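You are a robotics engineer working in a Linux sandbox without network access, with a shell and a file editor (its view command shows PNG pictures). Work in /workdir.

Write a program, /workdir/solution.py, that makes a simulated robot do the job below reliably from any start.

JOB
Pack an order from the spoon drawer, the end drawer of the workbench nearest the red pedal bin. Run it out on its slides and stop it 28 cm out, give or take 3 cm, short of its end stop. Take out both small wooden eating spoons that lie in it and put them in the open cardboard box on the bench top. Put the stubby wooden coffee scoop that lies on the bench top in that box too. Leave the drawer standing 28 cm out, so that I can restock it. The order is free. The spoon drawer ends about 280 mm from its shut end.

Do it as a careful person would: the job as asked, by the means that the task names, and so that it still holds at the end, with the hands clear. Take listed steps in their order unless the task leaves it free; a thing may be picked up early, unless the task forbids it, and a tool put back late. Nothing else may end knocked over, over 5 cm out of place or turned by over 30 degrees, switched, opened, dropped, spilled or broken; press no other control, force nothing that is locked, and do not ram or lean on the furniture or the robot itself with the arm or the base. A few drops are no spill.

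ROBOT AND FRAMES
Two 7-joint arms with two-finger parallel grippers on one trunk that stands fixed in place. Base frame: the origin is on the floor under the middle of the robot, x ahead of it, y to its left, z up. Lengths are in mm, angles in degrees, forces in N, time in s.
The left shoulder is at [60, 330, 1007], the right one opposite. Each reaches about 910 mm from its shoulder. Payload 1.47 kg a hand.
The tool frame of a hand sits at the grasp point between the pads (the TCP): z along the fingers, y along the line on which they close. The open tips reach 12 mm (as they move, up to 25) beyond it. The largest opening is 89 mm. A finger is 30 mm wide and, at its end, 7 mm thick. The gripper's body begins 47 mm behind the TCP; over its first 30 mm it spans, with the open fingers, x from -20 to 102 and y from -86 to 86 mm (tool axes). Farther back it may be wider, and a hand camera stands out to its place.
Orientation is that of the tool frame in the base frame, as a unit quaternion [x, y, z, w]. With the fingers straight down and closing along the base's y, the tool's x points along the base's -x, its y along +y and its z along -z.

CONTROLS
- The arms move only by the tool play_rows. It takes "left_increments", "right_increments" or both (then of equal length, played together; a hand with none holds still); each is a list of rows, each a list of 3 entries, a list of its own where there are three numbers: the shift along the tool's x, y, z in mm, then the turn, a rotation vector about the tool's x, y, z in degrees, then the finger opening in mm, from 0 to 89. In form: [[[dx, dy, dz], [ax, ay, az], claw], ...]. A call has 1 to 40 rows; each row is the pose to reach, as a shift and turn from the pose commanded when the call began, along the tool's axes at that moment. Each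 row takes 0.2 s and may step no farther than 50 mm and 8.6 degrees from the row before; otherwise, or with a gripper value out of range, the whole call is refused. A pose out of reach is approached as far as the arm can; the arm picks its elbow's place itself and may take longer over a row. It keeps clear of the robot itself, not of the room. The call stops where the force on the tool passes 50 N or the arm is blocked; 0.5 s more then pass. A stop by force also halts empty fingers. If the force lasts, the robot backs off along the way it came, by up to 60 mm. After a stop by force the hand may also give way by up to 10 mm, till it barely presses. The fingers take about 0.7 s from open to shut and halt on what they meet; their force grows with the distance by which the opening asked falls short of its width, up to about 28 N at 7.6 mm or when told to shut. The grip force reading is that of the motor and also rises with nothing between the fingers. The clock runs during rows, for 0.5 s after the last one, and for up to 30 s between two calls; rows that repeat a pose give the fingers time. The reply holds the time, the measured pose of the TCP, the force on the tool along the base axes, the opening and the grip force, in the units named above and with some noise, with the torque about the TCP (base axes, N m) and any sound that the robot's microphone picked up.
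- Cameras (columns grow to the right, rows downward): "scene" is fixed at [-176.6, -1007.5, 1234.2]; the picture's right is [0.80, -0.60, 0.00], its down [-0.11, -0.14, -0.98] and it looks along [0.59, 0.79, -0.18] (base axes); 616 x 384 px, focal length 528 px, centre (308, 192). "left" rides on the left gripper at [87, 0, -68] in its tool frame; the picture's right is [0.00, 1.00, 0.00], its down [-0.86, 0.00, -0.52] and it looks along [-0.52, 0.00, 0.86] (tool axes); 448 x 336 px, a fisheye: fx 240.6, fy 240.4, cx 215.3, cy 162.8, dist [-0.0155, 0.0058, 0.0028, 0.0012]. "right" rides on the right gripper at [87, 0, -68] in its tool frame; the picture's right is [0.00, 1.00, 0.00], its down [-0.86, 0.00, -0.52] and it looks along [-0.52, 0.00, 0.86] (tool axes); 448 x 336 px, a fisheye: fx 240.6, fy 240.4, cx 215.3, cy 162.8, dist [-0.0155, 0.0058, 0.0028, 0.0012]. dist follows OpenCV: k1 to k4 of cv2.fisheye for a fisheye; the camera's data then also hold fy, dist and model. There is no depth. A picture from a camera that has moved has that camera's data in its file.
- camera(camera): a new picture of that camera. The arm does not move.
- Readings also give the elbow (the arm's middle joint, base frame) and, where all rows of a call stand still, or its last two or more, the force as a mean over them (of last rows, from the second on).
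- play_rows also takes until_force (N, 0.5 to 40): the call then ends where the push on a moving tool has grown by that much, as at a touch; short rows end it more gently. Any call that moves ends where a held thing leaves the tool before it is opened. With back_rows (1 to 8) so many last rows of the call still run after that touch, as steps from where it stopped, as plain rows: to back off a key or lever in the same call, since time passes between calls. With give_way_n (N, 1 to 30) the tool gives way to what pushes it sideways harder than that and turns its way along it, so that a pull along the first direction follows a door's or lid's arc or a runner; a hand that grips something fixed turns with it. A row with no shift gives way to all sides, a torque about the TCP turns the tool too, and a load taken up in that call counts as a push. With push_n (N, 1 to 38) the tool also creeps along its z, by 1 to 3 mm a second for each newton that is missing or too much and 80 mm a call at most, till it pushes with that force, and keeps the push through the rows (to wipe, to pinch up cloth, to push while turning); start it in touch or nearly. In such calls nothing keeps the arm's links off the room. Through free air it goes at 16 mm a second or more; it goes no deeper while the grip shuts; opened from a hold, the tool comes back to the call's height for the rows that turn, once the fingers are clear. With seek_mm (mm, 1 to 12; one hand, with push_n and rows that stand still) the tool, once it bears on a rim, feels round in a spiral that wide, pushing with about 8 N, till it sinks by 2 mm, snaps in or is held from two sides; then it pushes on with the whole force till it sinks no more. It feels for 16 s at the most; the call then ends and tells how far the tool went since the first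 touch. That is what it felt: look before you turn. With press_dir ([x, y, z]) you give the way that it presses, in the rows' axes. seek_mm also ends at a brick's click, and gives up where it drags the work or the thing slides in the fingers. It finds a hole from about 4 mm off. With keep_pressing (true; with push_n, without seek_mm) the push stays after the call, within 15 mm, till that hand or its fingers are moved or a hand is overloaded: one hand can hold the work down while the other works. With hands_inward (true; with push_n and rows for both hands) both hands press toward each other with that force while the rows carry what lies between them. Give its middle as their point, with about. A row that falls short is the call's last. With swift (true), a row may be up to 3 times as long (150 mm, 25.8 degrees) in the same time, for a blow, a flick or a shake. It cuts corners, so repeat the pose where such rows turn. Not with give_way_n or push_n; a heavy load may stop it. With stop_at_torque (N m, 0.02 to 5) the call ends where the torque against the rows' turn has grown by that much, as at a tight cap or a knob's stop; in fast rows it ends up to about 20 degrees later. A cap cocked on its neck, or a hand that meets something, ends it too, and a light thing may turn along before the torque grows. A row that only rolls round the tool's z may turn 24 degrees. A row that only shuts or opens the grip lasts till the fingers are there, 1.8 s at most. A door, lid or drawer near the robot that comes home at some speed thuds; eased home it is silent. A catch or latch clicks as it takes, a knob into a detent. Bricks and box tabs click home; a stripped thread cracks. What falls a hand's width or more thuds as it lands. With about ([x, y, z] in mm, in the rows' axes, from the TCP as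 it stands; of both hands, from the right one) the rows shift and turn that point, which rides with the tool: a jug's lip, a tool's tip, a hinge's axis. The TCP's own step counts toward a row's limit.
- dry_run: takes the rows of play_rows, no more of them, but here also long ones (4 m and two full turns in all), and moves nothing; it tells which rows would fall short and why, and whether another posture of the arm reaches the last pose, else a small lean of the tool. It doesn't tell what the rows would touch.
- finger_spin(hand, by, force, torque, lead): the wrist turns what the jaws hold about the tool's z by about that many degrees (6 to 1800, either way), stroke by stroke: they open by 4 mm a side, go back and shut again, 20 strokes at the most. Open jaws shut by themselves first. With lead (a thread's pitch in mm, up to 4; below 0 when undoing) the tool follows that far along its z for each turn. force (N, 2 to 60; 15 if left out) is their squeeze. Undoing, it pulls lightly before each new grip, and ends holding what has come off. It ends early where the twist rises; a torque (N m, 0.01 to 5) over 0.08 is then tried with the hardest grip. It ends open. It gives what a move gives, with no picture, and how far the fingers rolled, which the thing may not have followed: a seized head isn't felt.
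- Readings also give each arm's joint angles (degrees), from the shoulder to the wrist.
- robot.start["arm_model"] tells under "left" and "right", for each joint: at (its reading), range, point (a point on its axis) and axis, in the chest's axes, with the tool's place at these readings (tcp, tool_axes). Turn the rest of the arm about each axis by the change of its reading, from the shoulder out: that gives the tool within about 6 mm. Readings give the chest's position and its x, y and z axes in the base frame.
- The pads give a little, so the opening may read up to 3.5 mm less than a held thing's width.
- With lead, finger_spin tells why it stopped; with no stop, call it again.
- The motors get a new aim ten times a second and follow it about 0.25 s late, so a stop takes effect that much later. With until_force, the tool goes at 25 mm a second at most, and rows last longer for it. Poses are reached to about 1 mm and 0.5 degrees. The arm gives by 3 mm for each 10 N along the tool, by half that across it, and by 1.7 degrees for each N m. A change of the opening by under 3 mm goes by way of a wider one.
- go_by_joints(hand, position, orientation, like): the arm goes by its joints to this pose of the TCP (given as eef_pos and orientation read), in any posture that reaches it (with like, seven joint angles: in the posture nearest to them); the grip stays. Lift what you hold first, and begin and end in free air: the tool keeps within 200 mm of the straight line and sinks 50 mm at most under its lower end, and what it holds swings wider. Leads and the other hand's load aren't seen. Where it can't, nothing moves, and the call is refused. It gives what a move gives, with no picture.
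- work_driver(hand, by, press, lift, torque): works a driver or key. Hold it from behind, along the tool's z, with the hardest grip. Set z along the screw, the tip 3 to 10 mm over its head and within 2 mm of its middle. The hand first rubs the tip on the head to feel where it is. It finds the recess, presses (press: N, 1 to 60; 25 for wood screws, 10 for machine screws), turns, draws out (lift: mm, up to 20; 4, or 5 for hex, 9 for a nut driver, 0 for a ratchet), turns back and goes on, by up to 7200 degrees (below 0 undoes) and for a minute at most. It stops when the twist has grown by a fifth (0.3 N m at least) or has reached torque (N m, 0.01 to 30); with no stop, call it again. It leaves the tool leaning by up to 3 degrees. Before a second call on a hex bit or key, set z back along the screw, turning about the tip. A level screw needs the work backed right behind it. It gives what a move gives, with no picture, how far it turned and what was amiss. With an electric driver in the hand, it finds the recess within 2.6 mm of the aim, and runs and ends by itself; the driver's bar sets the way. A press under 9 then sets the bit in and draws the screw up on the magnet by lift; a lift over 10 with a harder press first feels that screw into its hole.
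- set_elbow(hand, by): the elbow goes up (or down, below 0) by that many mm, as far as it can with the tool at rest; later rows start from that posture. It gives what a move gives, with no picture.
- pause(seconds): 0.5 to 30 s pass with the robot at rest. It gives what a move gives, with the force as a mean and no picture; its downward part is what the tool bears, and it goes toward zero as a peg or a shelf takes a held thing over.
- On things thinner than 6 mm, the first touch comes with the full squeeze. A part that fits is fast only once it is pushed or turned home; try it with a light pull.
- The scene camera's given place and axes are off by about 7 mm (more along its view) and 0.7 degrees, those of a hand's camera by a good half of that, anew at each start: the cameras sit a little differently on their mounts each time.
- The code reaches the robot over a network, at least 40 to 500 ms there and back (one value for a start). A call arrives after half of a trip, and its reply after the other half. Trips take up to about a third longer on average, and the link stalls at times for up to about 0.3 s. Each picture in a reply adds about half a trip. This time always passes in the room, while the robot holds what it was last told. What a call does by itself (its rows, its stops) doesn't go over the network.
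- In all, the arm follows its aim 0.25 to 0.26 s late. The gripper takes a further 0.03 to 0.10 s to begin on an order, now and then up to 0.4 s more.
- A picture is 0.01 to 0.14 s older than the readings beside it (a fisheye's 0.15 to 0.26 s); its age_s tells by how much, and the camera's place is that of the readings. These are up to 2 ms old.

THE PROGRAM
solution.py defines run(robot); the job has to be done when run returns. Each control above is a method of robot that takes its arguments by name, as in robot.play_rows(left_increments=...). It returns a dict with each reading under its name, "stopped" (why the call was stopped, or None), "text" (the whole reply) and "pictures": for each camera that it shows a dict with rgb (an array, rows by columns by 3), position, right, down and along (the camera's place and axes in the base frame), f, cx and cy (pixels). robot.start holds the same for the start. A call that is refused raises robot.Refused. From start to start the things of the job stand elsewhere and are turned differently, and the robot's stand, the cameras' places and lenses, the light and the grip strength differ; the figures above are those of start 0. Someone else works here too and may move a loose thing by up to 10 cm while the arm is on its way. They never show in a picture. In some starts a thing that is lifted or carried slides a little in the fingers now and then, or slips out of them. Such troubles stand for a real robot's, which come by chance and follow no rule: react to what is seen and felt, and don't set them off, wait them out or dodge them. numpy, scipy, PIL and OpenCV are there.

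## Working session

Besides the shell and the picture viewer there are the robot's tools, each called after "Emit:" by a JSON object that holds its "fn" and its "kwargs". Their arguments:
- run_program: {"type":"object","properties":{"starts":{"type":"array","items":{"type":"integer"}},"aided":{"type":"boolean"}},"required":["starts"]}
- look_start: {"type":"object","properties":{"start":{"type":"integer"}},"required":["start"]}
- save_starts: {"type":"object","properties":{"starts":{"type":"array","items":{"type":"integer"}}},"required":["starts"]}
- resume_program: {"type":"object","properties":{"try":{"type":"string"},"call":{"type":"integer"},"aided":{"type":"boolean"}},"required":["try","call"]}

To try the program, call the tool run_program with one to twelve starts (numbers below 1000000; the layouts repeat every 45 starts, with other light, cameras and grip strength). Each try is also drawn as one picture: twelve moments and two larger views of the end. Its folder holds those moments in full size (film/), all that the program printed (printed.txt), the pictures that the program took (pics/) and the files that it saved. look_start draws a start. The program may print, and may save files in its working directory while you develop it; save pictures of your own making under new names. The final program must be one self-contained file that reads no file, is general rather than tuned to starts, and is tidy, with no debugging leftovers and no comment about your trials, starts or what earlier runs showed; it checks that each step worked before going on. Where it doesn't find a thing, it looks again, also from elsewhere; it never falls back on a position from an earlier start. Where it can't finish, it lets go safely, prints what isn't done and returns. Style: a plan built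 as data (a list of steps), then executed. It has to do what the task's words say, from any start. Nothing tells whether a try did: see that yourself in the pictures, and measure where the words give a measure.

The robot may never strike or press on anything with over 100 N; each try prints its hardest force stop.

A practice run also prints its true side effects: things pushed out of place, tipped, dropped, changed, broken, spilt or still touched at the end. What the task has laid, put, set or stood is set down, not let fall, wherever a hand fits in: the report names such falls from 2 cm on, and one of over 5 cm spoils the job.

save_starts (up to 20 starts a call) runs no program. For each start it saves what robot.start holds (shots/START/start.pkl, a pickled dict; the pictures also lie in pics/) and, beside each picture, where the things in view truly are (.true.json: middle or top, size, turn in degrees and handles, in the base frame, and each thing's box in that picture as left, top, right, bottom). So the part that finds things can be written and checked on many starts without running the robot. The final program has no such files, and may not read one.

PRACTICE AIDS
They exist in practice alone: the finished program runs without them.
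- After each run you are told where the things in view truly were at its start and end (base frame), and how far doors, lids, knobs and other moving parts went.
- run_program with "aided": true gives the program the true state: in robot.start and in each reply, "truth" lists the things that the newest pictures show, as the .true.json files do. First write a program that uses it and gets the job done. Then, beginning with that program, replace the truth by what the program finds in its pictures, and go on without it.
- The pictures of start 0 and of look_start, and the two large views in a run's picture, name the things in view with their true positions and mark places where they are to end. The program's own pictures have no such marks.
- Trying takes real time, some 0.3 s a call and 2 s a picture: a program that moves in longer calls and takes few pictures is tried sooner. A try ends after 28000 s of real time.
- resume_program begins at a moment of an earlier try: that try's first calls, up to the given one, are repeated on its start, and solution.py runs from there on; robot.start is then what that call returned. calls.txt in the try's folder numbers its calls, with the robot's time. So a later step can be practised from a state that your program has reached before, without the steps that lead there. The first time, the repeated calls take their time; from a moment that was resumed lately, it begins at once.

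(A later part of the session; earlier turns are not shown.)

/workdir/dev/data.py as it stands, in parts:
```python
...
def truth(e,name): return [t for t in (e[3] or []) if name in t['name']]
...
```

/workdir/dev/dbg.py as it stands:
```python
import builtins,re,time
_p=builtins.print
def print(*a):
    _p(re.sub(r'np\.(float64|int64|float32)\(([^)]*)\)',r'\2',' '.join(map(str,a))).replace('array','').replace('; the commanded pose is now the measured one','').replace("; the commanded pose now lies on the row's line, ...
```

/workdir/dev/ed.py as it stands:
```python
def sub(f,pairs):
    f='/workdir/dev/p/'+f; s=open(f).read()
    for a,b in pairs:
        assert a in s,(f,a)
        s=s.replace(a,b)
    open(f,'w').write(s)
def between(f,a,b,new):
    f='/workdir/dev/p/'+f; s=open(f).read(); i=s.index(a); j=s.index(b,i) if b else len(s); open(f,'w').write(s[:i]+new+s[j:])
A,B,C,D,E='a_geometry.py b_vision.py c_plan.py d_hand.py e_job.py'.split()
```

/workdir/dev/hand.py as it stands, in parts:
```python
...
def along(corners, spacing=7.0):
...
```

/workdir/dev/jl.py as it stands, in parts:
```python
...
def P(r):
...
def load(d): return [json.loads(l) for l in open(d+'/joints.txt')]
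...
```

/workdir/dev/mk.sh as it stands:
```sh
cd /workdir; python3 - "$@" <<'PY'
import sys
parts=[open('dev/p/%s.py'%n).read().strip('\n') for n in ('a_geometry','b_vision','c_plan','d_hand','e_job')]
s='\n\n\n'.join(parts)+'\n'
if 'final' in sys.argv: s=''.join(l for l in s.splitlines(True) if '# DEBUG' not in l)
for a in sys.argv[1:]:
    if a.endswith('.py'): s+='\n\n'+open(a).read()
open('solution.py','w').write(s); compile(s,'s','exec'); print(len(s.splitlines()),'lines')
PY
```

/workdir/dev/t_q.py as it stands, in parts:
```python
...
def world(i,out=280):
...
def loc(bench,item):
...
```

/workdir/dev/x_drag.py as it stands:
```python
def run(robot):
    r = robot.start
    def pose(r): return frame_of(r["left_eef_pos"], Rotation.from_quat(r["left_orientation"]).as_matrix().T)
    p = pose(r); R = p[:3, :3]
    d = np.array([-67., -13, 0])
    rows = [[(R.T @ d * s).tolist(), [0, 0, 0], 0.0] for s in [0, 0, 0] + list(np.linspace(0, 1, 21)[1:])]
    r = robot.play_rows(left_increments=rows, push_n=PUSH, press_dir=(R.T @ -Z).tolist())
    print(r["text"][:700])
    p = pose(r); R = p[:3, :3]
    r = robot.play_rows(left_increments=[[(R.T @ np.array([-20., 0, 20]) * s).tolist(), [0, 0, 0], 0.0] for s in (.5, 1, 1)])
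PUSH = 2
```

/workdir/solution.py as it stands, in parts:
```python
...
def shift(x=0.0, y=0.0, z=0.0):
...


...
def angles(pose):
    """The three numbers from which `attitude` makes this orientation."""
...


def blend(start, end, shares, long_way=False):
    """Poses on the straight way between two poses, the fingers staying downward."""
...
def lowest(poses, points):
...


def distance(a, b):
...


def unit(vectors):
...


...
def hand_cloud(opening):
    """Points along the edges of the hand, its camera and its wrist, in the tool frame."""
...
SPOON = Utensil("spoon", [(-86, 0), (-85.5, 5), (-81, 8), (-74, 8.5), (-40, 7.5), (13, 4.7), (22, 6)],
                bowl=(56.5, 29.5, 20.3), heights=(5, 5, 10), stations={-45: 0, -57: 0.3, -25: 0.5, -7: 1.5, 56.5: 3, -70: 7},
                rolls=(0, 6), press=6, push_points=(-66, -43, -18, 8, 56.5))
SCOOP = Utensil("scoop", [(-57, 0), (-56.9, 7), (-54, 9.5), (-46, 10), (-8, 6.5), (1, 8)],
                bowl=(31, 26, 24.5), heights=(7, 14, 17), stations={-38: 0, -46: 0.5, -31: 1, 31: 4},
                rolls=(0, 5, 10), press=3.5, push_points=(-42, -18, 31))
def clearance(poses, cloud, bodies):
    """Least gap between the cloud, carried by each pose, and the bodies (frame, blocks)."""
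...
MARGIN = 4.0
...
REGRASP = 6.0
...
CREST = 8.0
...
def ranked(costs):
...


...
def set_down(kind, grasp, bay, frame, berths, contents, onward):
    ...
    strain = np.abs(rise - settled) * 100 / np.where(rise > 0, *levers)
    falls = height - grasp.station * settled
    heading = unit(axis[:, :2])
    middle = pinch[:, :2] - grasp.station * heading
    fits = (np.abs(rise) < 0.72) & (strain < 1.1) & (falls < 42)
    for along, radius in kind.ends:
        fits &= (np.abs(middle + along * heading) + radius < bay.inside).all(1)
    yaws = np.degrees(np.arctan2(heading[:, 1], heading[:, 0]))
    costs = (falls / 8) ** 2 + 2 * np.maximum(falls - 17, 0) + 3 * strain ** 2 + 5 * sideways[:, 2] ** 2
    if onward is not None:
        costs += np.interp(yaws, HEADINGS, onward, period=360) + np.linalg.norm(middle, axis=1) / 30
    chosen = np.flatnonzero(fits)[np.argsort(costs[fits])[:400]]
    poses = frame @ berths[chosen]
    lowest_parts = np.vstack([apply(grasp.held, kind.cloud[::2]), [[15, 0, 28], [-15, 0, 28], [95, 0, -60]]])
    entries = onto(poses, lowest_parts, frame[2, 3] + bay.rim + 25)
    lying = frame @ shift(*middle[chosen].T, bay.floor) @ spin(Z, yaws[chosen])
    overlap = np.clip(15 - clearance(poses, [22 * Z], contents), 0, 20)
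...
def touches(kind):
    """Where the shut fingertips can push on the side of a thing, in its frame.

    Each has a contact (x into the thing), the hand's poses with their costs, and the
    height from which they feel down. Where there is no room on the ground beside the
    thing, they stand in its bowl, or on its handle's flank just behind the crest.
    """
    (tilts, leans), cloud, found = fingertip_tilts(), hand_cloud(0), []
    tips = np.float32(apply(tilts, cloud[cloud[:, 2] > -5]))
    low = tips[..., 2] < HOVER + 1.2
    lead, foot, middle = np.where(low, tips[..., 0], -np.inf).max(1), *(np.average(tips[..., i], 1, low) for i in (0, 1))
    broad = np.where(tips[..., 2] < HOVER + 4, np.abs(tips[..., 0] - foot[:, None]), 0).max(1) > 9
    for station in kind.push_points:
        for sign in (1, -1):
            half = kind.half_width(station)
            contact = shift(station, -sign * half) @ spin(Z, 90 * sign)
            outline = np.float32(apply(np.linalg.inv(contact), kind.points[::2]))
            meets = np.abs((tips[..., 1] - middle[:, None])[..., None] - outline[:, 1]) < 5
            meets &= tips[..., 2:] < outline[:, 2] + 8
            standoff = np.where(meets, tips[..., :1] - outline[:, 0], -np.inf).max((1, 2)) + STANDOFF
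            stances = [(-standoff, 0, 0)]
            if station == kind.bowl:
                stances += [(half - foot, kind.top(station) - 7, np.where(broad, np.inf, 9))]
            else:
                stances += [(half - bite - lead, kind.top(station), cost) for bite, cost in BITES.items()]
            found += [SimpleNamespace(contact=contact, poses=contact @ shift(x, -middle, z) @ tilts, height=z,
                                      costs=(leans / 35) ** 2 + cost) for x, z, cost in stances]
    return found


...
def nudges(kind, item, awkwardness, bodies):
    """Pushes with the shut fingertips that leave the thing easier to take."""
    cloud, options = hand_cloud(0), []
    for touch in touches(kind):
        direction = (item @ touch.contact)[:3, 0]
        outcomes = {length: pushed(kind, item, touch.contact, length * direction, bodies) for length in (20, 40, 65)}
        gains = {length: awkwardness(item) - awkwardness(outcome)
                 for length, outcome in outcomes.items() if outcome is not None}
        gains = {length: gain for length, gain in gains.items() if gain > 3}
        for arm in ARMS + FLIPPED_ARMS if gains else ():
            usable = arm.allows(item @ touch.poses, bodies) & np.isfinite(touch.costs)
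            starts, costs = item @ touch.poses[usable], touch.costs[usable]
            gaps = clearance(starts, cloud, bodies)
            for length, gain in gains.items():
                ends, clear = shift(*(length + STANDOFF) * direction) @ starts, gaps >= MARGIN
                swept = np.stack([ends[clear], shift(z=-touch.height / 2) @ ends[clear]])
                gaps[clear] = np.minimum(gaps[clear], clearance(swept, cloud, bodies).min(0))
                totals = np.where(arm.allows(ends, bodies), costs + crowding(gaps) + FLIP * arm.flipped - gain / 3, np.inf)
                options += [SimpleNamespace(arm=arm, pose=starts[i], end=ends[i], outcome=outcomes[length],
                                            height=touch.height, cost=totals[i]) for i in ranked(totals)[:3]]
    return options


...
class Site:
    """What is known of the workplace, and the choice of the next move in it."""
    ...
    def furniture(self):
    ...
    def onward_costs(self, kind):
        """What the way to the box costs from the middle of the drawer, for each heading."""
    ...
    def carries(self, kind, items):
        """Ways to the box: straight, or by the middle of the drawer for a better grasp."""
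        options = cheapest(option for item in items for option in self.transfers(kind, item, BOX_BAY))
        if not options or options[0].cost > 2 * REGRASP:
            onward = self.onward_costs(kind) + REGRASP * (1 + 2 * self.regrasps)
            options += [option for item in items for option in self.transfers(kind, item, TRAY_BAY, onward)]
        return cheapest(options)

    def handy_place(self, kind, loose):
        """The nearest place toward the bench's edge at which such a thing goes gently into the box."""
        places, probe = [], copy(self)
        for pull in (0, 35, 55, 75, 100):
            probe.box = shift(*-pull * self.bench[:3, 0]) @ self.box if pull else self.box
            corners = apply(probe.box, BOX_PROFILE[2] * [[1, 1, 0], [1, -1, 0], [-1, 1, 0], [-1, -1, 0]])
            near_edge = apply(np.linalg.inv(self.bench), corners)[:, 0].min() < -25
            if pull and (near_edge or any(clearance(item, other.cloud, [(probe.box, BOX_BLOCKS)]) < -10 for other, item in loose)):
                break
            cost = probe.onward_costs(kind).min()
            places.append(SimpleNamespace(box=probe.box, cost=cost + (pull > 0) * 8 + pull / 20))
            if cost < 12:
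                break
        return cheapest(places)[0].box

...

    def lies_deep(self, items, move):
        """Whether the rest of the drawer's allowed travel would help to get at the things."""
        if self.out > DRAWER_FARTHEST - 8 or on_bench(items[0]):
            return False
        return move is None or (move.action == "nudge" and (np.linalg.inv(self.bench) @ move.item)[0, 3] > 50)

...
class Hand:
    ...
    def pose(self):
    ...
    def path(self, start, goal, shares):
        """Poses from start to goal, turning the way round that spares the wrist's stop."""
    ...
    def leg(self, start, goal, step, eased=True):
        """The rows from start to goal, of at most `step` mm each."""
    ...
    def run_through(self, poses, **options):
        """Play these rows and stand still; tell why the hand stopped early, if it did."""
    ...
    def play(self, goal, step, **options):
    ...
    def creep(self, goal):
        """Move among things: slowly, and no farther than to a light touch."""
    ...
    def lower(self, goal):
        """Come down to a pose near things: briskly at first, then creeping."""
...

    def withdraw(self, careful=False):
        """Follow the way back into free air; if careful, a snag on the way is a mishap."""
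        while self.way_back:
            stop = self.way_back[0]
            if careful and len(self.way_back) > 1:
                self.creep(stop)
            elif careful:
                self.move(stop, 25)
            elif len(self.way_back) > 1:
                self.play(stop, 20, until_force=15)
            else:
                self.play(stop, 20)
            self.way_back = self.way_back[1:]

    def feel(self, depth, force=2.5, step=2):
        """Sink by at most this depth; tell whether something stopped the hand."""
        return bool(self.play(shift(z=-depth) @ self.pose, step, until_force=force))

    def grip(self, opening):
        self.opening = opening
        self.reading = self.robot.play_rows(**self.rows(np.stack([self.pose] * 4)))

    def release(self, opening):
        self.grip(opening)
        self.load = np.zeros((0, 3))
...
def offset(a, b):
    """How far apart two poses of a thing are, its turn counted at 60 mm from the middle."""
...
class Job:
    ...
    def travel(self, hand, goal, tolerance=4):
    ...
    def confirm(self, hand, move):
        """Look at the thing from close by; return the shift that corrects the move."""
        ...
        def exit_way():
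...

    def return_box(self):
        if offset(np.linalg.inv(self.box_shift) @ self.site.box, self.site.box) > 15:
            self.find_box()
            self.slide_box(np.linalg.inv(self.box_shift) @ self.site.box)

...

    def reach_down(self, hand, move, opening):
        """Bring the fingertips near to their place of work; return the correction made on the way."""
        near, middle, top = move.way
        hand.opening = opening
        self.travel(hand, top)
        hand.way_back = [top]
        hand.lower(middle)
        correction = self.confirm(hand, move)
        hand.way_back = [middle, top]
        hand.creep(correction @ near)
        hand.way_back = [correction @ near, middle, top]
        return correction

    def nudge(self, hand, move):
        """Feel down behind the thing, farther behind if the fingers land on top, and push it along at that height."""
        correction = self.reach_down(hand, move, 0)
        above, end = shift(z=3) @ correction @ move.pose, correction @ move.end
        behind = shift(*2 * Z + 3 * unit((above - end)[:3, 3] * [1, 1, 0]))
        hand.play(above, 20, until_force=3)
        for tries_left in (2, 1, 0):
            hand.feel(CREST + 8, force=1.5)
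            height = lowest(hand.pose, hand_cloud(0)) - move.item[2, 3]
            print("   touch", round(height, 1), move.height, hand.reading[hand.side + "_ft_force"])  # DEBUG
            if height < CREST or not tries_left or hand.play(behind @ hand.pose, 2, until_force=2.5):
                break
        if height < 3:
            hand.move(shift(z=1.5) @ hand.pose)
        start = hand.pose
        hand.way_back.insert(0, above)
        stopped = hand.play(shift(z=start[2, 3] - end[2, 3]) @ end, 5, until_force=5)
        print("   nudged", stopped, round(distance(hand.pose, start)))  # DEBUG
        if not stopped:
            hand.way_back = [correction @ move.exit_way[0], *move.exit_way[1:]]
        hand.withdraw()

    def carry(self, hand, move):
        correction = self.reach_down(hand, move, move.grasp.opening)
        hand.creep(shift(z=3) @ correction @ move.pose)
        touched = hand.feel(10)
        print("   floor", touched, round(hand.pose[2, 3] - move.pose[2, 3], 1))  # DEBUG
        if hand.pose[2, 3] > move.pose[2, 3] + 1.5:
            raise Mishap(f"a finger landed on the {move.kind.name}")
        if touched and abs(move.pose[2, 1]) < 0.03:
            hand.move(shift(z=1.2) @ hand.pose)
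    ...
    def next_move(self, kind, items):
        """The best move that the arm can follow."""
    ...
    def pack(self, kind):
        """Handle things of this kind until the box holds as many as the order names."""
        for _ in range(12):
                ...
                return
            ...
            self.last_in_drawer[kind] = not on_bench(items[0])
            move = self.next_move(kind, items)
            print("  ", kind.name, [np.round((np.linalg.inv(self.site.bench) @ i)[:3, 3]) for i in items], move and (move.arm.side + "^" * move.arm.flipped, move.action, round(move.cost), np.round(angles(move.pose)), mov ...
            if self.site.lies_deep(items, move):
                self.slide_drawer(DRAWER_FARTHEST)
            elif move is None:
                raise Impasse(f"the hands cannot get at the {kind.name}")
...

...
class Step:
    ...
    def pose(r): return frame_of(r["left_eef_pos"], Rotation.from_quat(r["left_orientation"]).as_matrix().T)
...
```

```bash
cd /workdir; grep -n -E "nudge|touch" runs/042_start268/printed.txt | cut -c1-170; python3 dev/jl.py runs/042_start268 40 200 | cut -c1-130 | awk '{ if ($0 ~ /(72[0-9]|73[0-9])\.\] \[/) print }' | head -50
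```

```text
3: spoon [([-184., 82., -182.]), ([ 87., -90., -182.])] ('left', 'nudge', -24, ([-17., -32., -43.]), False)
5: touch 7.0 9.0 [-0.2, -0.7, 1.0]
6: nudged stopped in row 4 (left hand): TOUCH 8
7: spoon [([-174., 82., -182.]), ([ 89., -90., -182.])] ('left', 'nudge', -18, ([-10., 7., -12.]), False)
9: touch 9.6 9.0 [-0.4, -0.3, 0.4]
10: touch 9.5 9.0 [0.2, 0.5, -0.5]
11: touch 9.4 9.0 [0.4, 0.2, 0.2]
12: nudged None 75
13: spoon [([-172., 82., -182.]), ([ 87., -91., -182.])] ('left', 'nudge', -17, ([-9., -8., 18.]), False)
15: touch 9.3 9.0 [-0.6, 0.9, 0.4]
16: touch 9.7 9.0 [0.7, -0.3, 0.2]
17: touch 7.8 9.0 [0.7, 1.2, -0.7]
18: nudged stopped in row 5 (left hand): TOUCH 16
19: spoon [([-163., 81., -182.]), ([ 89., -90., -182.])] ('left', 'nudge', -22, ([-20., 14., 5.]), False)
21: touch 0.3 0 [-0.2, 0.1, 0.5]
22: nudged None 70
48 103.2 pl l [390.  15. 737.] [-17. -32. -44.] [ 17.  27.  15. 130.  55.  37. -62.] [-0.5, 0.0, -0.3] [-0.04, 0.0, 0.0] 0.0 
49 105.0 pl l [391.  15. 730.] [-17. -32. -44.] [ 17.  28.  15. 129.  56.  36. -63.] [-0.2, -0.7, 1.0] [0.0, -0.03, -0.05] 0.0 in 
50 106.5 pl l [399.  15. 730.] [-17. -32. -44.] [ 17.  29.  15. 128.  54.  37. -62.] [-0.8, 0.7, 0.4] [0.0, 0.0, 0.01] 0.0 in row 
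51 108.1 pl l [390.  15. 736.] [-17. -32. -43.] [ 17.  27.  15. 129.  55.  37. -61.] [-0.2, 0.1, 0.6] [-0.02, 0.0, 0.0] 0.0 
68 150.4 pl l [386.  17. 738.] [ -9.   7. -13.] [  8.  34.  37. 119. -25.  48.  48.] [-0.3, 0.0, 0.4] [-0.03, 0.0, 0.0] 0.3 
69 152.0 pl l [387.  16. 734.] [ -9.   7. -13.] [  8.  34.  36. 119. -26.  48.  49.] [-0.4, -0.3, 0.4] [0.0, -0.03, 0.01] 0.3 in r
70 153.5 pl l [383.  16. 737.] [ -9.   7. -13.] [  8.  34.  37. 120. -25.  48.  49.] [-1.2, -0.6, -0.2] [-0.03, -0.01, -0.05] 0.3 
71 154.8 pl l [384.  16. 734.] [ -9.   7. -13.] [  8.  34.  36. 120. -26.  47.  49.] [0.2, 0.5, -0.5] [0.01, 0.02, 0.02] 0.3 in ro
72 156.3 pl l [381.  16. 736.] [ -9.   7. -13.] [  8.  33.  37. 120. -25.  47.  49.] [-0.9, -0.7, 0.5] [-0.01, 0.0, 0.01] 0.3 
73 157.6 pl l [381.  16. 734.] [ -9.   7. -13.] [  8.  34.  36. 120. -25.  47.  49.] [0.4, 0.2, 0.2] [0.01, -0.02, -0.01] 0.3 in r
74 161.7 pl l [456.  19. 734.] [ -9.   7. -13.] [  9.  41.  33. 107. -26.  53.  43.] [1.0, 0.2, 0.2] [-0.02, -0.02, 0.02] 0.3 
91 204.1 pl l [389.   5. 738.] [-9. -9. 18.] [ 13.  27.  28. 129.   0.  28.  55.] [-0.4, 0.8, 0.2] [-0.01, -0.01, -0.01] 0.0 
92 205.6 pl l [389.   5. 734.] [-9. -9. 18.] [ 13.  28.  27. 129.   0.  28.  55.] [-0.6, 0.9, 0.4] [-0.01, 0.05, -0.01] 0.0 in row
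93 207.1 pl l [386.   5. 736.] [-9. -9. 18.] [ 13.  27.  28. 130.   0.  28.  55.] [0.5, -0.4, 0.3] [0.03, -0.01, -0.01] 0.0 
94 208.4 pl l [386.   5. 734.] [-9. -9. 18.] [ 13.  27.  27. 130.   0.  28.  55.] [0.7, -0.3, 0.2] [-0.02, -0.03, 0.01] 0.0 in row
95 209.9 pl l [382.   5. 736.] [-9. -9. 18.] [ 13.  27.  28. 130.   0.  28.  55.] [-1.0, 0.6, 0.5] [0.02, 0.0, 0.01] 0.0 
96 211.5 pl l [383.   4. 733.] [-9. -9. 18.] [ 13.  27.  27. 130.   0.  27.  56.] [0.7, 1.2, -0.7] [-0.02, -0.03, 0.04] 0.0 in row
97 213.2 pl l [398.   6. 734.] [-9. -9. 18.] [ 13.  28.  26. 128.  -0.  29.  55.] [-0.3, 0.8, 2.7] [0.05, -0.04, 0.01] 0.0 in row 
98 214.7 pl l [388.   5. 736.] [-9. -8. 17.] [ 14.  27.  27. 129.  -0.  29.  56.] [-0.1, -0.4, 0.2] [-0.01, 0.01, -0.01] 0.0 
115 257.8 pl l [389.  10. 731.] [-19.  14.   4.] [  8.  46.  41. 104. -27.  67.  66.] [-0.1, 0.1, 0.7] [0.03, -0.01, 0.04] 0.0 
116 259.4 pl l [390.  10. 726.] [-19.  14.   4.] [  8.  47.  40. 104. -27.  66.  66.] [-0.2, 0.1, 0.5] [-0.01, 0.01, 0.01] 0.0 in 
117 260.7 pl l [389.   9. 727.] [-19.  14.   4.] [  8.  47.  40. 104. -27.  66.  66.] [-0.1, 0.0, 0.3] [0.02, 0.0, 0.03] 0.0 
118 264.6 pl l [459.  15. 727.] [-20.  14.   4.] [ 10.  53.  37.  90. -28.  73.  59.] [0.0, -1.0, -0.3] [0.0, 0.01, -0.04] 0.0 
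149 330.4 pl r [488.  18. 729.] [-11.  10. 140.] [  18.   40.   18.  105.    4.   41. -110.] [0.4, -0.6, -0.1] [0.02, 0.0, -0.02] 
150 332.1 pl r [488.  18. 726.] [-11.  10. 140.] [  18.   41.   18.  105.    4.   40. -110.] [1.1, 0.1, 0.0] [0.0, 0.02, 0.0] 36.8
151 333.3 pl r [488.  18. 727.] [-11.  10. 140.] [  18.   40.   18.  105.    4.   40. -110.] [0.3, 0.4, 0.5] [-0.02, 0.02, -0.04] 
152 335.6 pl r [488.  18. 727.] [-11.   9. 140.] [  18.   41.   18.  104.    4.   41. -110.] [-0.2, -0.7, 0.0] [0.0, 0.0, 0.0] 16.
197 447.8 pl l [ 573. -142.  738.] [ 40.  -0. 180.] [-103.  -59.  143.   93.  -15.   13. -104.] [-0.3, -0.4, 0.9] [0.01, -0.02, -0
198 449.3 pl l [ 573. -142.  728.] [ 40.  -0. 180.] [-103.  -61.  143.   92.  -15.   12. -104.] [-0.4, 0.1, 1.0] [0.0, -0.05, -0.0
199 450.7 pl l [ 573. -142.  725.] [ 40.  -0. 180.] [-103.  -61.  143.   92.  -15.   12. -104.] [-0.6, -0.1, 0.6] [-0.01, -0.02, 0
200 452.0 pl l [ 573. -142.  726.] [ 40.  -0. 180.] [-103.  -61.  143.   92.  -15.   12. -104.] [0.4, 0.3, -0.4] [-0.03, 0.0, -0.0
```

```bash
cd /workdir; grep -n -E "nudge|touch" runs/037_start215/printed.txt | cut -c1-170; python3 dev/jl.py runs/037_start215 40 300 | cut -c1-130 | awk '{ if ($0 ~ /(72[0-9]|73[0-9])\.\] \[/) print }' | head -60
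```

```text
5: spoon [([ 70., 20., -182.]), ([ 50., -143., -182.])] ('left^', 'nudge', 12, ([ 53., 4., -116.]), False)
7: touch 5.4 7.0 [-0.3, 0.3, -0.9]
8: nudged None 69
14: spoon [([ 76., 24., -182.]), ([ 51., -144., -182.])] ('left^', 'nudge', 9, ([56., 19., 63.]), False)
16: touch 6.2 7.0 [0.5, -0.2, -0.3]
17: nudged None 67
19: spoon [([ 70., 23., -182.]), ([ 50., -144., -182.])] ('left', 'nudge', 6, ([ 43., 19., -82.]), False)
21: touch 4.7 7.0 [-0.1, 0.3, 0.1]
22: nudged stopped in row 6 (left hand): TOUCH 19
28: spoon [([ 59., 20., -182.]), ([ 50., -143., -182.])] ('left^', 'nudge', 2, ([ 53., 5., 131.]), False)
30: touch 8.9 9.0 [0.4, -1.0, 0.9]
31: touch 6.1 9.0 [0.2, -0.7, 0.7]
32: nudged stopped in row 12 (left hand): TOUCH 45
34: spoon [([ 14., 4., -182.]), ([ 50., -143., -182.])] ('left', 'nudge', -19, ([ 40., 12., -118.]), False)
36: touch 0.2 0 [-0.2, 0.4, 0.7]
37: nudged stopped in row 8 (left hand): TOUCH 32
55: spoon [([ 49., -142., -182.])] ('left', 'nudge', -24, ([ 40., -35., -171.]), False)
57: touch 9.3 9.0 [-0.5, -0.1, 0.8]
58: touch 4.5 9.0 [0.3, 0.3, 1.1]
59: nudged stopped in row 12 (left hand): TOUCH 44
67: spoon [([ -34., -121., -182.])] ('left', 'nudge', -21, ([-11., -34., 2.]), False)
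68: touch -0.6 0 [0.0, 0.5, 0.4]
69: nudged stopped in row 11 (left hand): TOUCH 45Traceback (most recent call last):
  File "/workdir/dev/jl.py", line 10, in <module>
    for q in load(d):
             ~~~~^^^
  File "/workdir/dev/jl.py", line 6, in load
    def load(d): return [json.loads(l) for l in open(d+'/joints.txt')]
                                                ~~~~^^^^^^^^^^^^^^^^^
FileNotFoundError: [Errno 2] No such file or directory: 'runs/037_start215/joints.txt'
```

```bash
cd /workdir; sed -i 's/d = np.array(.*/d = np.array([65., 3, 0])/; s/\[-20., 0, 20\]/[5., 0, 20]/; s/\[:700\]/[:170]/' dev/x_drag.py; sh dev/mk.sh dev/x_drag.py; grep "spoon \[" runs/042_start268/printed.txt | head -3 | cut -c1-100
```

```text
1634 lines
 spoon [([-184., 82., -182.]), ([ 87., -90., -182.])] ('left', 'nudge', -24, ([-17., -32., -43.]), F
 spoon [([-174., 82., -182.]), ([ 89., -90., -182.])] ('left', 'nudge', -18, ([-10., 7., -12.]), Fal
 spoon [([-172., 82., -182.]), ([ 87., -91., -182.])] ('left', 'nudge', -17, ([-9., -8., 18.]), Fals
```

Emit:
{"fn": "resume_program", "kwargs": {"try": "042_start268", "call": 69}}

```text
start 268: the program ran to its end; ended at 159 s after 2 calls; force stops 0; side effects: none; picture: runs/044_start268/film.png
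truly, at the start (base frame, mm): spoon drawer middle [766.0, -52.0, 723.0], slid to 0.0 (shut 0.0, open 330.0); order box middle [723.0, -170.0, 925.0], turned -170.0 degrees; finished coffee scoop middle [775.0, 224.0, 890.0], turned 28.0 degrees
truly, at the end (base frame, mm): spoon drawer middle [489.0, -52.0, 723.0], slid to 276.9 (shut 0.0, open 330.0); finished eating spoon middle [402.0, 31.0, 704.0], turned 92.0 degrees; order box middle [723.0, -170.0, 925.0], turned -170.0 degrees; finished eating spoon middle [657.0, -141.0, 704.0], turned 179.0 degrees; finished coffee scoop middle [775.0, 224.0, 890.0], turned 28.0 degrees
truly, parts that move: spoon drawer slides from 0 (shut) to 330 (open) mm: 0 at the start, 0 to 277.8 on the way, 276.9 at the end; scoop drawer slides from 0 (shut) to 330 (open) mm: 0 at the start, 0 to 0 on the way, 0 at the end
t: 157.3
left_eef_pos: [451.4, 18.3, 724.9]
left_orientation: [0.988, -0.11, -0.09, -0.054]
left_ft_force: [-1.4, -0.5, 2.8]
left_moment: [0.0, -0.01, 0.01]
left_grip_wid
```

```bash
cd /workdir; cat runs/042_start245/printed.txt | cut -c1-200; echo; grep -h -A0 "laid" runs/04[12]_*/printed.txt | sort | head -80 | awk '{printf "%s %s %s | ", $2,$3,$4}'; echo; cat dev/verify.py
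```

```text
 slid 279.9 None [2.0, -3.3, -5.1] [ 45. 0. -90.]
The drawer stands 280 mm out.
 rim 17.9 [-0.3, -0.1, 0.7] 24.8
 slid None 1.4984069314722424 [-0.7, 0.5, -1.3]
 box at [3. 1.6] 4
 spoon [([ -21., 112., -182.]), ([ 63., -36., -182.])] ('left', 'carry', 18, ([ 13., 7., -154.]), (56.5, False, 1, ([ 0., 0., 90.])))
 close [(0.95, 1.3)]
 floor True -0.6
 width 40.1 40.6
 dip 303 28
 laid True 1.1 1 40.1
 spoon [([-108., -5., -182.]), ([ 63., -36., -182.])] ('right', 'carry', 11, ([ 5., 30., 92.]), (-57.0, True, 16, ([ 18., 35., 120.])))
 close [(0.99, 1.9)]
 floor True -0.2
 width 15.2 16.9
 box moved 3.8 [13. 1. 97.] [778.4 2.2]
pack both spoons, attempt 1: stopped in row 5 (right hand): the held thing left the tool
 spoon [([ 63., -36., -182.]), ([ -85., -26., -182.])] ('right', 'carry', 24, ([ 2., -16., -62.]), (-25.0, True, 22, ([22., 29., 53.])))
 close [(1.0, 2.2), (0.96, 20.2)]
 floor True -0.8
 width 14.8 15.9
 box moved 7.4 [22. 25. 51.] [779.2 5.8]
 dip 87 24
 laid False -2.6 22 14.8
 box spoon [1.0]
 spoon [([ 63., -36., -182.])] ('right^', 'nudge', -7, ([ 53., -1., 124.]), False)
 slid 301.5 None [2.0, -0.2, 3.2] [ 45. 0. -90.]
 forecast 19 [-102. -96. 113. 79. 102. 13. 114.]
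 forecast 23 [-105. -91. 120. 78. 97. 8. 112.]
 forecast 100 [ 10. 62. 26. 82. -120. 37. 245.]
 forecast 33 [-116. -74. 134. 91. 4. -11. 182.]
 swing [ -91. -51. 82. 70. -135. -56. -44.]
 spoon [([ 40., -35., -182.])] ('left^', 'nudge', -11, ([ 53., -0., 125.]), False)
 close [(0.8, 7.2)]
 touch 0.2 0 [-0.5, 0.2, 0.5]
 nudged stopped in row 8 (left hand): TOUCH 27
 spoon [([ 28., -27., -182.])] ('right', 'nudge', -13, ([ 44., -16., 110.]), False)
 close [(0.94, 3.5)]
 touch 0.1 0 [0.4, -0.8, 0.6]
 nudged stopped in row 5 (right hand): TOUCH 16
 spoon [([ 18., -18., -182.])] ('left', 'carry', 36, ([36., 32., 47.]), (56.5, False, 0, ([ -6., -23., -105.])))
 close [(0.99, 1.7)]
 floor True 0.3
 width 39.7 40.6
pack both spoons, attempt 2: the left hand did not arrive (stopped in row 6 (left hand): the held thing left the tool)
 spoon [([ -45., -25., -182.])] ('left', 'carry', 22, ([ 26., 30., -131.]), (-45.0, False, 1, ([ 0., -48., 90.])))
 close [(0.97, 3.0), (0.87, 17.1)]
 floor True 0.6
 width 15.4 16.9
pack both spoons, attempt 3: stopped in row 21 (left hand): the held thing left the tool
 spoon [([ -86., -7., -182.])] ('right', 'carry', 21, ([ 12., -9., 143.]), (-45.0, False, 1, ([-12., 21., -60.])))
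 close [(0.99, 2.5), (0.72, 20.7)]
 floor True -0.7
 width 16.1 16.9
 dip 282 23
 laid False 0.5 1 15.6
 spoon [([-107., -2., -182.])] ('right', 'carry', 12, ([ 11., -28., -58.]), (-57.0, True, 16, ([ 18., 35., 120.])))
 close [(1.0, 1.7)]
 floor True -0.0
 width 15.7 16.9
 box moved 4.5 [13. 1. 98.] [778.3 2.3]
 dip 75 29
 laid False -1.3 16 15.0
 box spoon [0.99, 0.99, 0.91]
 scoop [([233., 232., 0.])] ('left', 'nudge', -10, ([ 41., -11., -140.]), False)
 close [(0.89, 3.8)]
 touch -0.2 0 [0.6, 0.3, 0.2]
 nudged None 45
 scoop [([214., 259., 0.])] ('left', 'carry', 5, ([ 25., 16., -147.]), (-38, True, 11, ([ 24., -24., 26.])))
 close [(0.8, 3.9)]
 floor True 0.1
 width 19.6 19.1
 box moved 1.8 [ 58. -36. 28.] [ 7.747e+02 -6.000e-01]
 dip 102 34
 laid True 22.0 11 18.6
 box scoop [0.99]
 rim 17.6 [0.6, 0.0, 0.3] 24.4
 slid None 1.2156346419896231 [-0.1, 0.8, 0.2]
 box at [ 2.2 -0.2] 3
 slid 281.5 None [-3.2, -1.3, 0.5] [ 45. -0. -90.]
The drawer stands 282 mm out.
The order is packed.

False -0.0 16 | False -0.1 0 | False -0.1 10 | False -0.2 2 | False -0.2 2 | False -0.2 2 | False -0.2 3 | False -0.2 6 | False -0.3 1 | False -0.3 2 | False -0.5 0 | False -0.6 1 | False -0.7 1 | False -0.8 1 | False -0.9 2 | False -0.9 3 | False -1.0 8 | False -1.0 8 | False -1.1 3 | False -1.2 8 | False -1.3 14 | False -1.3 16 | False -1.3 6 | False -1.3 8 | False -1.4 1 | False -1.4 3 | False -1.4 8 | False -1.5 3 | False -1.5 8 | False -1.6 17 | False -1.7 8 | False -1.8 19 | False -1.9 16 | False -2.0 10 | False -2.6 22 | False -2.8 8 | False -3.1 6 | False 0.0 0 | False 0.0 6 | False 0.1 8 | False 0.1 8 | False 0.4 1 | False 0.5 1 | False 0.7 1 | False 0.7 2 | False 0.9 1 | False 1.1 7 | False 2.2 8 | False 2.9 8 | False 3.5 8 | False 3.6 8 | True 0.2 0 | True 0.6 0 | True 1.1 1 |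 True 1.1 6 | True 17.5 8 | True 18.1 5 | True 2.0 14 | True 2.7 0 | True 22.0 11 | True 22.4 5 | True 22.8 8 | True 23.5 8 | True 25.1 8 | True 25.6 10 | True 25.9 6 | True 29.3 5 | True 3.4 1 | True 31.0 10 | True 4.3 6 | True 4.8 14 | True 5.7 6 | True 7.8 6 | True 8.6 7 | True 8.7 1 |    |    |    |    |    | 
import sys,glob; sys.path.insert(0,'/workdir/dev')
from base import *
ims=[]
for d in sorted(sum([glob.glob(p) for p in sys.argv[1:]],[])):
    fs=[f for f in sorted(glob.glob(d+'/pics/*.png'),key=lambda f:int(f.split('/')[-1].split('_')[0])) if '/000_' not in f]
    # last close view from above the bench
    pick=[f for f in fs if 1215<loadpic(f)['position'][2]<1285 and loadpic(f)['position'][0]>560 and loadpic(f)['along'][2]<-0.8]
    f=pick[-1] if pick else fs[-1]
    im=loadpic(f)['rgb'][:290,40:400].copy(); cv2.putText(im,d[5:]+' '+f.split('/')[-1][:-4],(4,14),0,0.5,(255,0,0),1); ims.append(im)
save('/workdir/pics/t.png',tile(ims,4))
```

```bash
cd /workdir; python3 dev/jl.py runs/042_start245 60 150 | cut -c1-175 | awk '{$0=$0; print}' | cut -d' ' -f1-30 | sed -e 's/\[[^]]*\] \[[^]]*\] \[[^]]*\] \([0-9.]*\) /\1 /' | head -0; python3 - <<'E'
import sys; sys.path.insert(0,'/workdir/dev')
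from jl import *
rows=load('/workdir/runs/042_start245')
for a,b in zip(rows,rows[1:]):
    if a[2]==b[2] and (4<a[9]<21 or 38<a[9]<42) and (b[9]>a[9]+5 or b[-1] and 'left the' in b[-1]): print(b[0],b[2],np.round(b[3]),np.round(angles(P(b))),a[9],b[9],(b[-1] or '')[:70])
E
printf 'def run(robot):\n    robot.pause(seconds=1)\n' > solution.py
```

```text
29 left [378.  48. 743.] [ 45.   0. -90.] 9.5 29.4 
45 right [ 750. -136.  973.] [30. -4. -7.] 17.9 44.0 
76 left [559.  90. 723.] [-0.  0. 90.] 40.1 50.5 
113 right [ 569.  -13. 1112.] [ 15.  11. 104.] 15.2 0.0 stopped in row 5 (right hand): the held thing left the tool; the comma
147 right [791. -21. 942.] [22. 29. 53.] 14.8 25.6 
169 left [354.  49. 744.] [ 45.   0. -90.] 9.5 29.7 
230 left [578. -17. 798.] [36. 32. 47.] 39.7 0.0 stopped in row 6 (left hand): the held thing left the tool; the comman
253 left [ 592.   34. 1052.] [ 15.  -4. -35.] 15.4 0.2 stopped in row 21 (left hand): the held thing left the tool; the comma
280 right [534.  88. 729.] [-12.  21. -60.] 15.6 26.6 
308 right [792. -23. 931.] [ 18.  35. 120.] 15.0 26.7 
355 left [796.  47. 947.] [ 24. -24.  27.] 18.6 28.4 
370 right [ 786. -138.  973.] [30. -3. -7.] 17.6 43.6 
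386 left [378.  48. 742.] [ 45.  -0. -90.] 9.6 29.6 
```

Emit:
{"fn": "resume_program", "kwargs": {"try": "042_start245", "call": 148}}

```text
start 245: the program ran to its end; ended at 355 s after 1 calls; force stops 0; side effects: none; picture: runs/045_start245/film.png
truly, at the start (base frame, mm): spoon drawer middle [866.0, 48.0, 723.0], slid to 0.0 (shut 0.0, open 330.0); order box middle [807.0, -2.0, 925.0], turned -96.0 degrees; finished coffee scoop middle [906.0, 282.0, 890.0], turned 53.0 degrees
truly, at the end (base frame, mm): spoon drawer middle [586.0, 48.0, 723.0], slid to 279.5 (shut 0.0, open 330.0); finished eating spoon middle [780.0, -34.0, 891.0], turned -127.0 degrees; order box middle [776.0, -1.0, 925.0], turned -97.0 degrees; finished eating spoon middle [731.0, 12.0, 704.0], turned -131.0 degrees; finished coffee scoop middle [906.0, 282.0, 890.0], turned 53.0 degrees; used nitrile glove middle [1097.0, -162.0, 883.0]
truly, parts that move: spoon drawer slides from 0 (shut) to 330 (open) mm: 0 at the start, 0 to 280.1 on the way, 279.5 at the end; scoop drawer slides from 0 (shut) to 330 (open) mm: 0 at the start, 0 to 0 on the way, 0 at the end
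```

Emit:
{"fn": "resume_program", "kwargs": {"try": "042_start245", "call": 309}}

```text
start 245: the program ran to its end; ended at 807 s after 1 calls; force stops 0; side effects: eating was dropped, not set down; finished eating spoon was let fall 37 cm into its place; picture: runs/046_start245/film.png
truly, at the start (base frame, mm): spoon drawer middle [866.0, 48.0, 723.0], slid to 0.0 (shut 0.0, open 330.0); order box middle [807.0, -2.0, 925.0], turned -96.0 degrees; finished coffee scoop middle [906.0, 282.0, 890.0], turned 53.0 degrees
truly, at the end (base frame, mm): spoon drawer middle [564.0, 48.0, 723.0], slid to 301.7 (shut 0.0, open 330.0); finished eating spoon middle [779.0, -35.0, 891.0], turned -127.0 degrees; order box middle [776.0, -1.0, 925.0], turned -97.0 degrees; finished eating spoon middle [541.0, 25.0, 704.0], turned -141.0 degrees; finished coffee scoop middle [906.0, 282.0, 890.0], turned 53.0 degrees; used nitrile glove middle [1097.0, -162.0, 883.0]
truly, parts that move: spoon drawer slides from 0 (shut) to 330 (open) mm: 0 at the start, 0 to 302.5 on the way, 301.7 at the end; scoop drawer slides from 0 (shut) to 330 (open) mm: 0 at the start, 0 to 0 on the way, 0 at the end
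```

```bash
cd /workdir; sed -n '113p;148p;230p;253p;280p;300,312p' runs/042_start245/calls.txt; echo; tail -12 runs/046_start245/calls.txt; ls runs/046_start245 runs/046_start245/film; grep -l "left the tool" runs/04[01]*/printed.txt | wc -l; grep -c "left the tool" runs/04[012]*/printed.txt
```

```text
113 266.5 s play_rows
148 353.3 s play_rows
230 567.5 s play_rows
253 634.4 s play_rows
280 715.8 s play_rows
300 776.9 s play_rows
301 781.0 s play_rows
302 788.6 s play_rows
303 788.9 s camera
304 792.2 s play_rows
305 792.5 s dry_run
306 796.1 s play_rows
307 798.6 s play_rows
308 800.4 s play_rows
309 803.1 s play_rows
310 803.4 s dry_run
311 808.4 s play_rows
312 808.7 s camera

299 773.1 s play_rows
300 778.4 s play_rows
301 782.5 s play_rows
302 790.1 s play_rows
303 790.4 s camera
304 793.7 s play_rows
305 794.0 s dry_run
306 797.6 s play_rows
307 800.2 s play_rows
308 802.1 s play_rows
309 804.9 s play_rows
310 806.6 s pause
runs/046_start245:
calls.txt
film
film.png
printed.txt
solution.py

runs/046_start245/film:
00_350s.png
01_370s.png
02_416s.png
03_440s.png
04_491s.png
05_520s.png
06_579s.png
07_612s.png
08_681s.png
09_718s.png
10_798s.png
11_807s.png
5
runs/040_start54/printed.txt:0
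runs/040_start58/printed.txt:5
runs/040_start73/printed.txt:4
runs/040_start75/printed.txt:1
runs/041_start229/printed.txt:0
runs/041_start231/printed.txt:0
runs/041_start232/printed.txt:1
runs/041_start233/printed.txt:0
runs/041_start236/printed.txt:0
runs/041_start237/printed.txt:1
runs/041_start239/printed.txt:0
runs/041_start240/printed.txt:0
runs/042_start244/printed.txt:0
runs/042_start245/printed.txt:3
runs/042_start246/printed.txt:0
runs/042_start248/printed.txt:4
runs/042_start259/printed.txt:1
runs/042_start260/printed.txt:0
runs/042_start268/printed.txt:8
runs/042_start269/printed.txt:3
```

View /workdir/runs/042_start245/film.png

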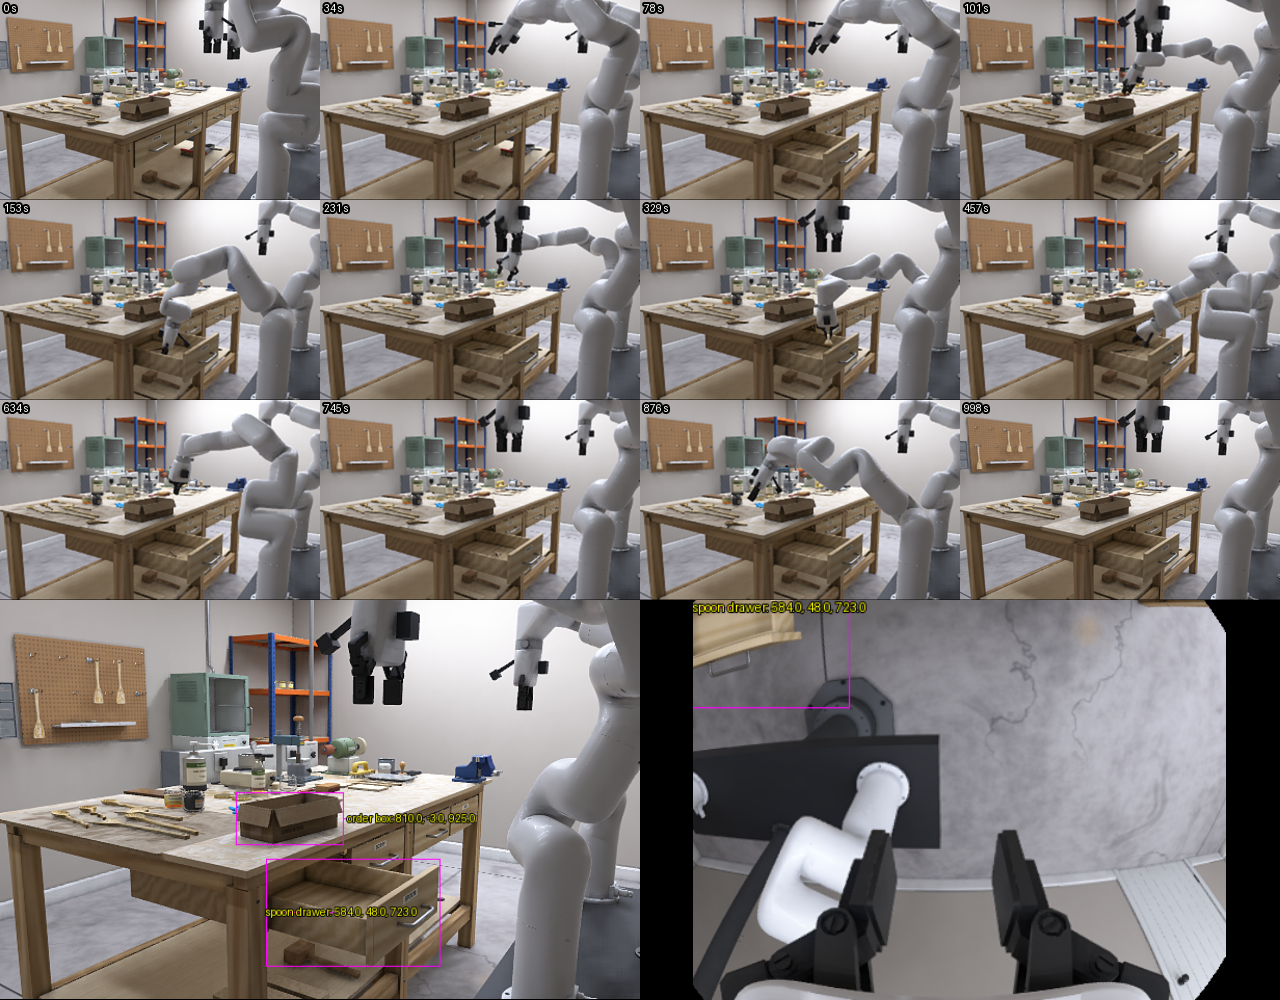

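```bash
cd /workdir; sh dev/mk.sh dev/dbg.py dev/log.py; cat > dev/t_pull.py <<'E'
import sys,time,pickle
src=open('/workdir/solution.py').read(); exec(src)
T=pickle.load(open('/workdir/dev/truth.pkl','rb'))
exec('def world'+open('/workdir/dev/t_q.py').read().split("def world")[1].split('if __name__')[0])
for i in range(int(sys.argv[1]),45,2):
    bench,drawer,box,spoons,scoop=world(i); S=Site(); S.bench=bench; S.out=280; txt=''
    for pull in (0,35,55,75,100):
        S.box=shift(-pull)@box; c=[S.onward_costs(k).min() for k in (SPOON,SCOOP)]
        txt+=' %d:%.0f/%.0f'%(pull,*c)
        if max(c)<5: break
    print(i,loc(bench,box),txt)
E
(python3 dev/t_pull.py 0 > /tmp/p0 &  python3 dev/t_pull.py 1 > /tmp/p1; wait); sort -n /tmp/p0 /tmp/p1
```

```text
1659 lines
0 (194 -43 -89) 0:42/7 35:21/3 55:2/1
1 (139 -198 177) 0:2/1
2 (114 -245 -86) 0:2/1
3 (98 -79 -73) 0:2/2
4 (124 -58 40) 0:2/2
5 (183 -157 -100) 0:2/1
6 (217 -123 -84) 0:27/1 35:2/1
7 (161 -106 -121) 0:2/2
8 (194 -38 -98) 0:42/6 35:13/3 55:2/1
9 (124 -135 -21) 0:2/1
10 (114 -31 88) 0:2/1
11 (126 -183 82) 0:2/1
12 (162 -127 168) 0:2/1
13 (74 3 -94) 0:2/1
14 (129 -21 28) 0:2/1
15 (108 -237 -91) 0:2/1
16 (123 -32 -32) 0:2/1
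17 (144 -131 -115) 0:2/1
18 (119 -111 36) 0:2/1
19 (144 2 81) 0:36/5 35:8/2 55:2/1
20 (140 -48 -96) 0:36/5 35:8/2 55:2/1
21 (142 -36 118) 0:42/5 35:8/2 55:2/1
22 (201 -145 91) 0:2/1
23 (160 -232 -96) 0:27/2 35:2/1
24 (165 -189 2) 0:2/2
25 (160 -48 0) 0:2/1
26 (132 -194 -154) 0:2/1
27 (173 -73 100) 0:27/2 35:8/1 55:2/1
28 (102 -164 -95) 0:2/1
29 (113 -101 7) 0:2/1
30 (140 -114 26) 0:2/1
31 (161 -156 -113) 0:2/1
32 (81 -178 -96) 0:2/1
33 (133 -161 41) 0:2/1
34 (174 -159 -83) 0:100/20 35:36/3 55:27/2 75:13/1 100:2/1
35 (160 -48 0) 0:2/2
36 (131 -49 -1) 0:2/1
37 (85 -104 -98) 0:2/1
38 (133 -71 -78) 0:8/1 35:2/1
39 (101 -165 95) 0:2/1
40 (139 -94 -165) 0:2/2
41 (128 -235 -179) 0:2/1
42 (174 -87 -73) 0:40/2 35:8/1 55:2/1
43 (155 -120 -170) 0:2/1
44 (204 -158 102) 0:40/2 35:25/1 55:10/1 75:2/1
```

```bash
cd /workdir; python3 - <<'E'
exec(open('/workdir/dev/ed.py').read())
sub(C,[
("2 * np.maximum(falls - 17, 0)","3 * np.maximum(falls - 15, 0)"),
("            if cost < 12:\n","            if cost < 6:\n"),
("""            onward = self.onward_costs(kind) + REGRASP * (1 + 2 * self.regrasps)
""","""            onward = self.onward_costs(kind)
            onward += REGRASP * (1 + 2 * self.regrasps) - max(onward.min() - 20, 0)
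"""),
("""    Each has a contact (x into the thing), the hand's poses with their costs, and the
    height from which they feel down. Where there is no room on the ground beside the
    thing, they stand in its bowl, or on its handle's flank just behind the crest.
""","""    Each has a contact (x into the thing), the hand's poses with their costs, and the
    height from which they feel down. Where there is no room on the ground beside the
    thing, they press into its bowl, or stand on its handle's flank behind the crest.
"""),
("""            found += [SimpleNamespace(contact=contact, poses=contact @ shift(x, -middle, z) @ tilts, height=z,
                                      costs=(leans / 35) ** 2 + cost) for x, z, cost in stances]
""","""            found += [SimpleNamespace(contact=contact, poses=contact @ shift(x, -middle, z) @ tilts, height=z,
                                      in_bowl=z > 0 and station == kind.bowl, costs=(leans / 35) ** 2 + cost)
                      for x, z, cost in stances]
"""),
("""                                            height=touch.height, cost=totals[i]) for i in ranked(totals)[:3]]""",
"""                                            height=touch.height, in_bowl=touch.in_bowl, cost=totals[i])
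                            for i in ranked(totals)[:3]]"""),
])
between(D,"    def withdraw(self","    def feel(self",'''    def withdraw(self, careful=False):
        """Follow the way back into free air; if careful, a snag on the way is a mishap."""
        snagged = False
        while self.way_back:
            stop, last = self.way_back[0], len(self.way_back) == 1
            if careful and last:
                self.move(stop, 25)
            elif careful:
                self.creep(stop)
            elif last and not snagged:
                self.play(stop, 20)
            else:
                snagged = not self.work_free(stop)
            self.way_back = self.way_back[1:]

    def work_free(self, goal):
        """Go to the goal, edging toward the robot where something holds the hand; tell whether it arrived."""
        for _ in range(3):
            if not self.play(goal, 20, until_force=10):
                return True
            self.play(shift(-20) @ self.pose, 5, until_force=10)
        return False

''')
sub(D,[("""    def grip(self, opening):""",'''    def drag(self, goal, force):
        """Go to the goal while pressing down with this force."""
        poses = np.vstack([[self.pose] * 3, self.leg(self.pose, goal, 3.5, eased=False)])
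        return self.run_through(poses, push_n=force, press_dir=(-self.pose[2, :3]).tolist())

    def grip(self, opening):''')])
between(E,"    def reach_down(self","    def carry(self",'''    def reach_down(self, hand, move, opening):
        """Bring the fingertips near to their place of work; return the correction made on the way."""
        near, middle, top = move.way
        hand.opening = opening
        self.travel(hand, top)
        hand.way_back = [top]
        hand.lower(middle)
        correction = self.site.room_for(self.confirm(hand, move), move, opening)
        hand.way_back = [middle, top]
        hand.creep(correction @ near)
        hand.way_back = [correction @ near, middle, top]
        return correction

    def nudge(self, hand, move):
        """Feel down behind the thing, farther behind if the fingers land on top, and push it along."""
        correction = self.reach_down(hand, move, 0)
        above, end = shift(z=3) @ correction @ move.pose, correction @ move.end
        behind = shift(*2 * Z + 3 * unit((above - end)[:3, 3] * [1, 1, 0]))
        hand.play(above, 20, until_force=3)
        hand.way_back.insert(0, hand.pose)
        for tries_left in (2, 1, 0):
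            hand.feel(CREST + 8, force=1.5)
            height = lowest(hand.pose, hand_cloud(0)) - move.item[2, 3]
            print("   touch", round(height, 1), move.height, hand.reading[hand.side + "_ft_force"])  # DEBUG
            if height < CREST or move.in_bowl or not tries_left or hand.play(behind @ hand.pose, 2, until_force=2.5):
                break
        if height < 3:
            hand.move(shift(z=1.5) @ hand.pose)
        start = hand.pose  # DEBUG
        end[2, 3] = hand.pose[2, 3]
        stopped = hand.drag(end, 2) if move.in_bowl else hand.play(end, 5, until_force=5)
        print("   nudged", stopped, round(distance(hand.pose, start)))  # DEBUG
        if not stopped:
            hand.way_back = [correction @ move.exit_way[0], *move.exit_way[1:]]
        hand.withdraw()

''')
sub(C,[("""    def lies_deep(self""",'''    def room_for(self, correction, move, opening):
        """As much of a correction as leaves the hand clear of the furniture."""
        poses = blend(move.pose, correction @ move.pose, np.linspace(1, 0, 6))
        clear = clearance(poses, hand_cloud(opening), self.furniture()) > MARGIN / 2
        if not clear[0]: print("   room", clear.argmax())  # DEBUG
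        return poses[clear.argmax()] @ np.linalg.inv(move.pose)

    def lies_deep(self''')])
sub(E,[("""            move = self.next_move(kind, items)
""","""            move = self.next_move(kind, items)
            if move is None and self.box_is_displaced():
                self.return_box()
                move = self.next_move(kind, items)
"""),
("""    def return_box(self):
        if offset(np.linalg.inv(self.box_shift) @ self.site.box, self.site.box) > 15:
""","""    def box_is_displaced(self):
        return offset(np.linalg.inv(self.box_shift) @ self.site.box, self.site.box) > 15

    def return_box(self):
        if self.box_is_displaced():
""")])
E
grep -n "def between" -A8 dev/ed.py; sh dev/mk.sh dev/dbg.py dev/log.py; grep -n "def feel\|def carry\|def withdraw" solution.py
```

```text
7:def between(f,a,b,new):
8-    f='/workdir/dev/p/'+f; s=open(f).read(); i=s.index(a); j=s.index(b,i) if b else len(s); open(f,'w').write(s[:i]+new+s[j:])
9-A,B,C,D,E='a_geometry.py b_vision.py c_plan.py d_hand.py e_job.py'.split()
1690 lines
1038:    def withdraw(self, careful=False):
1061:    def feel(self, depth, force=2.5, step=2):
1437:    def carry(self, hand, move):
1631:def carry_out(job, step):
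```

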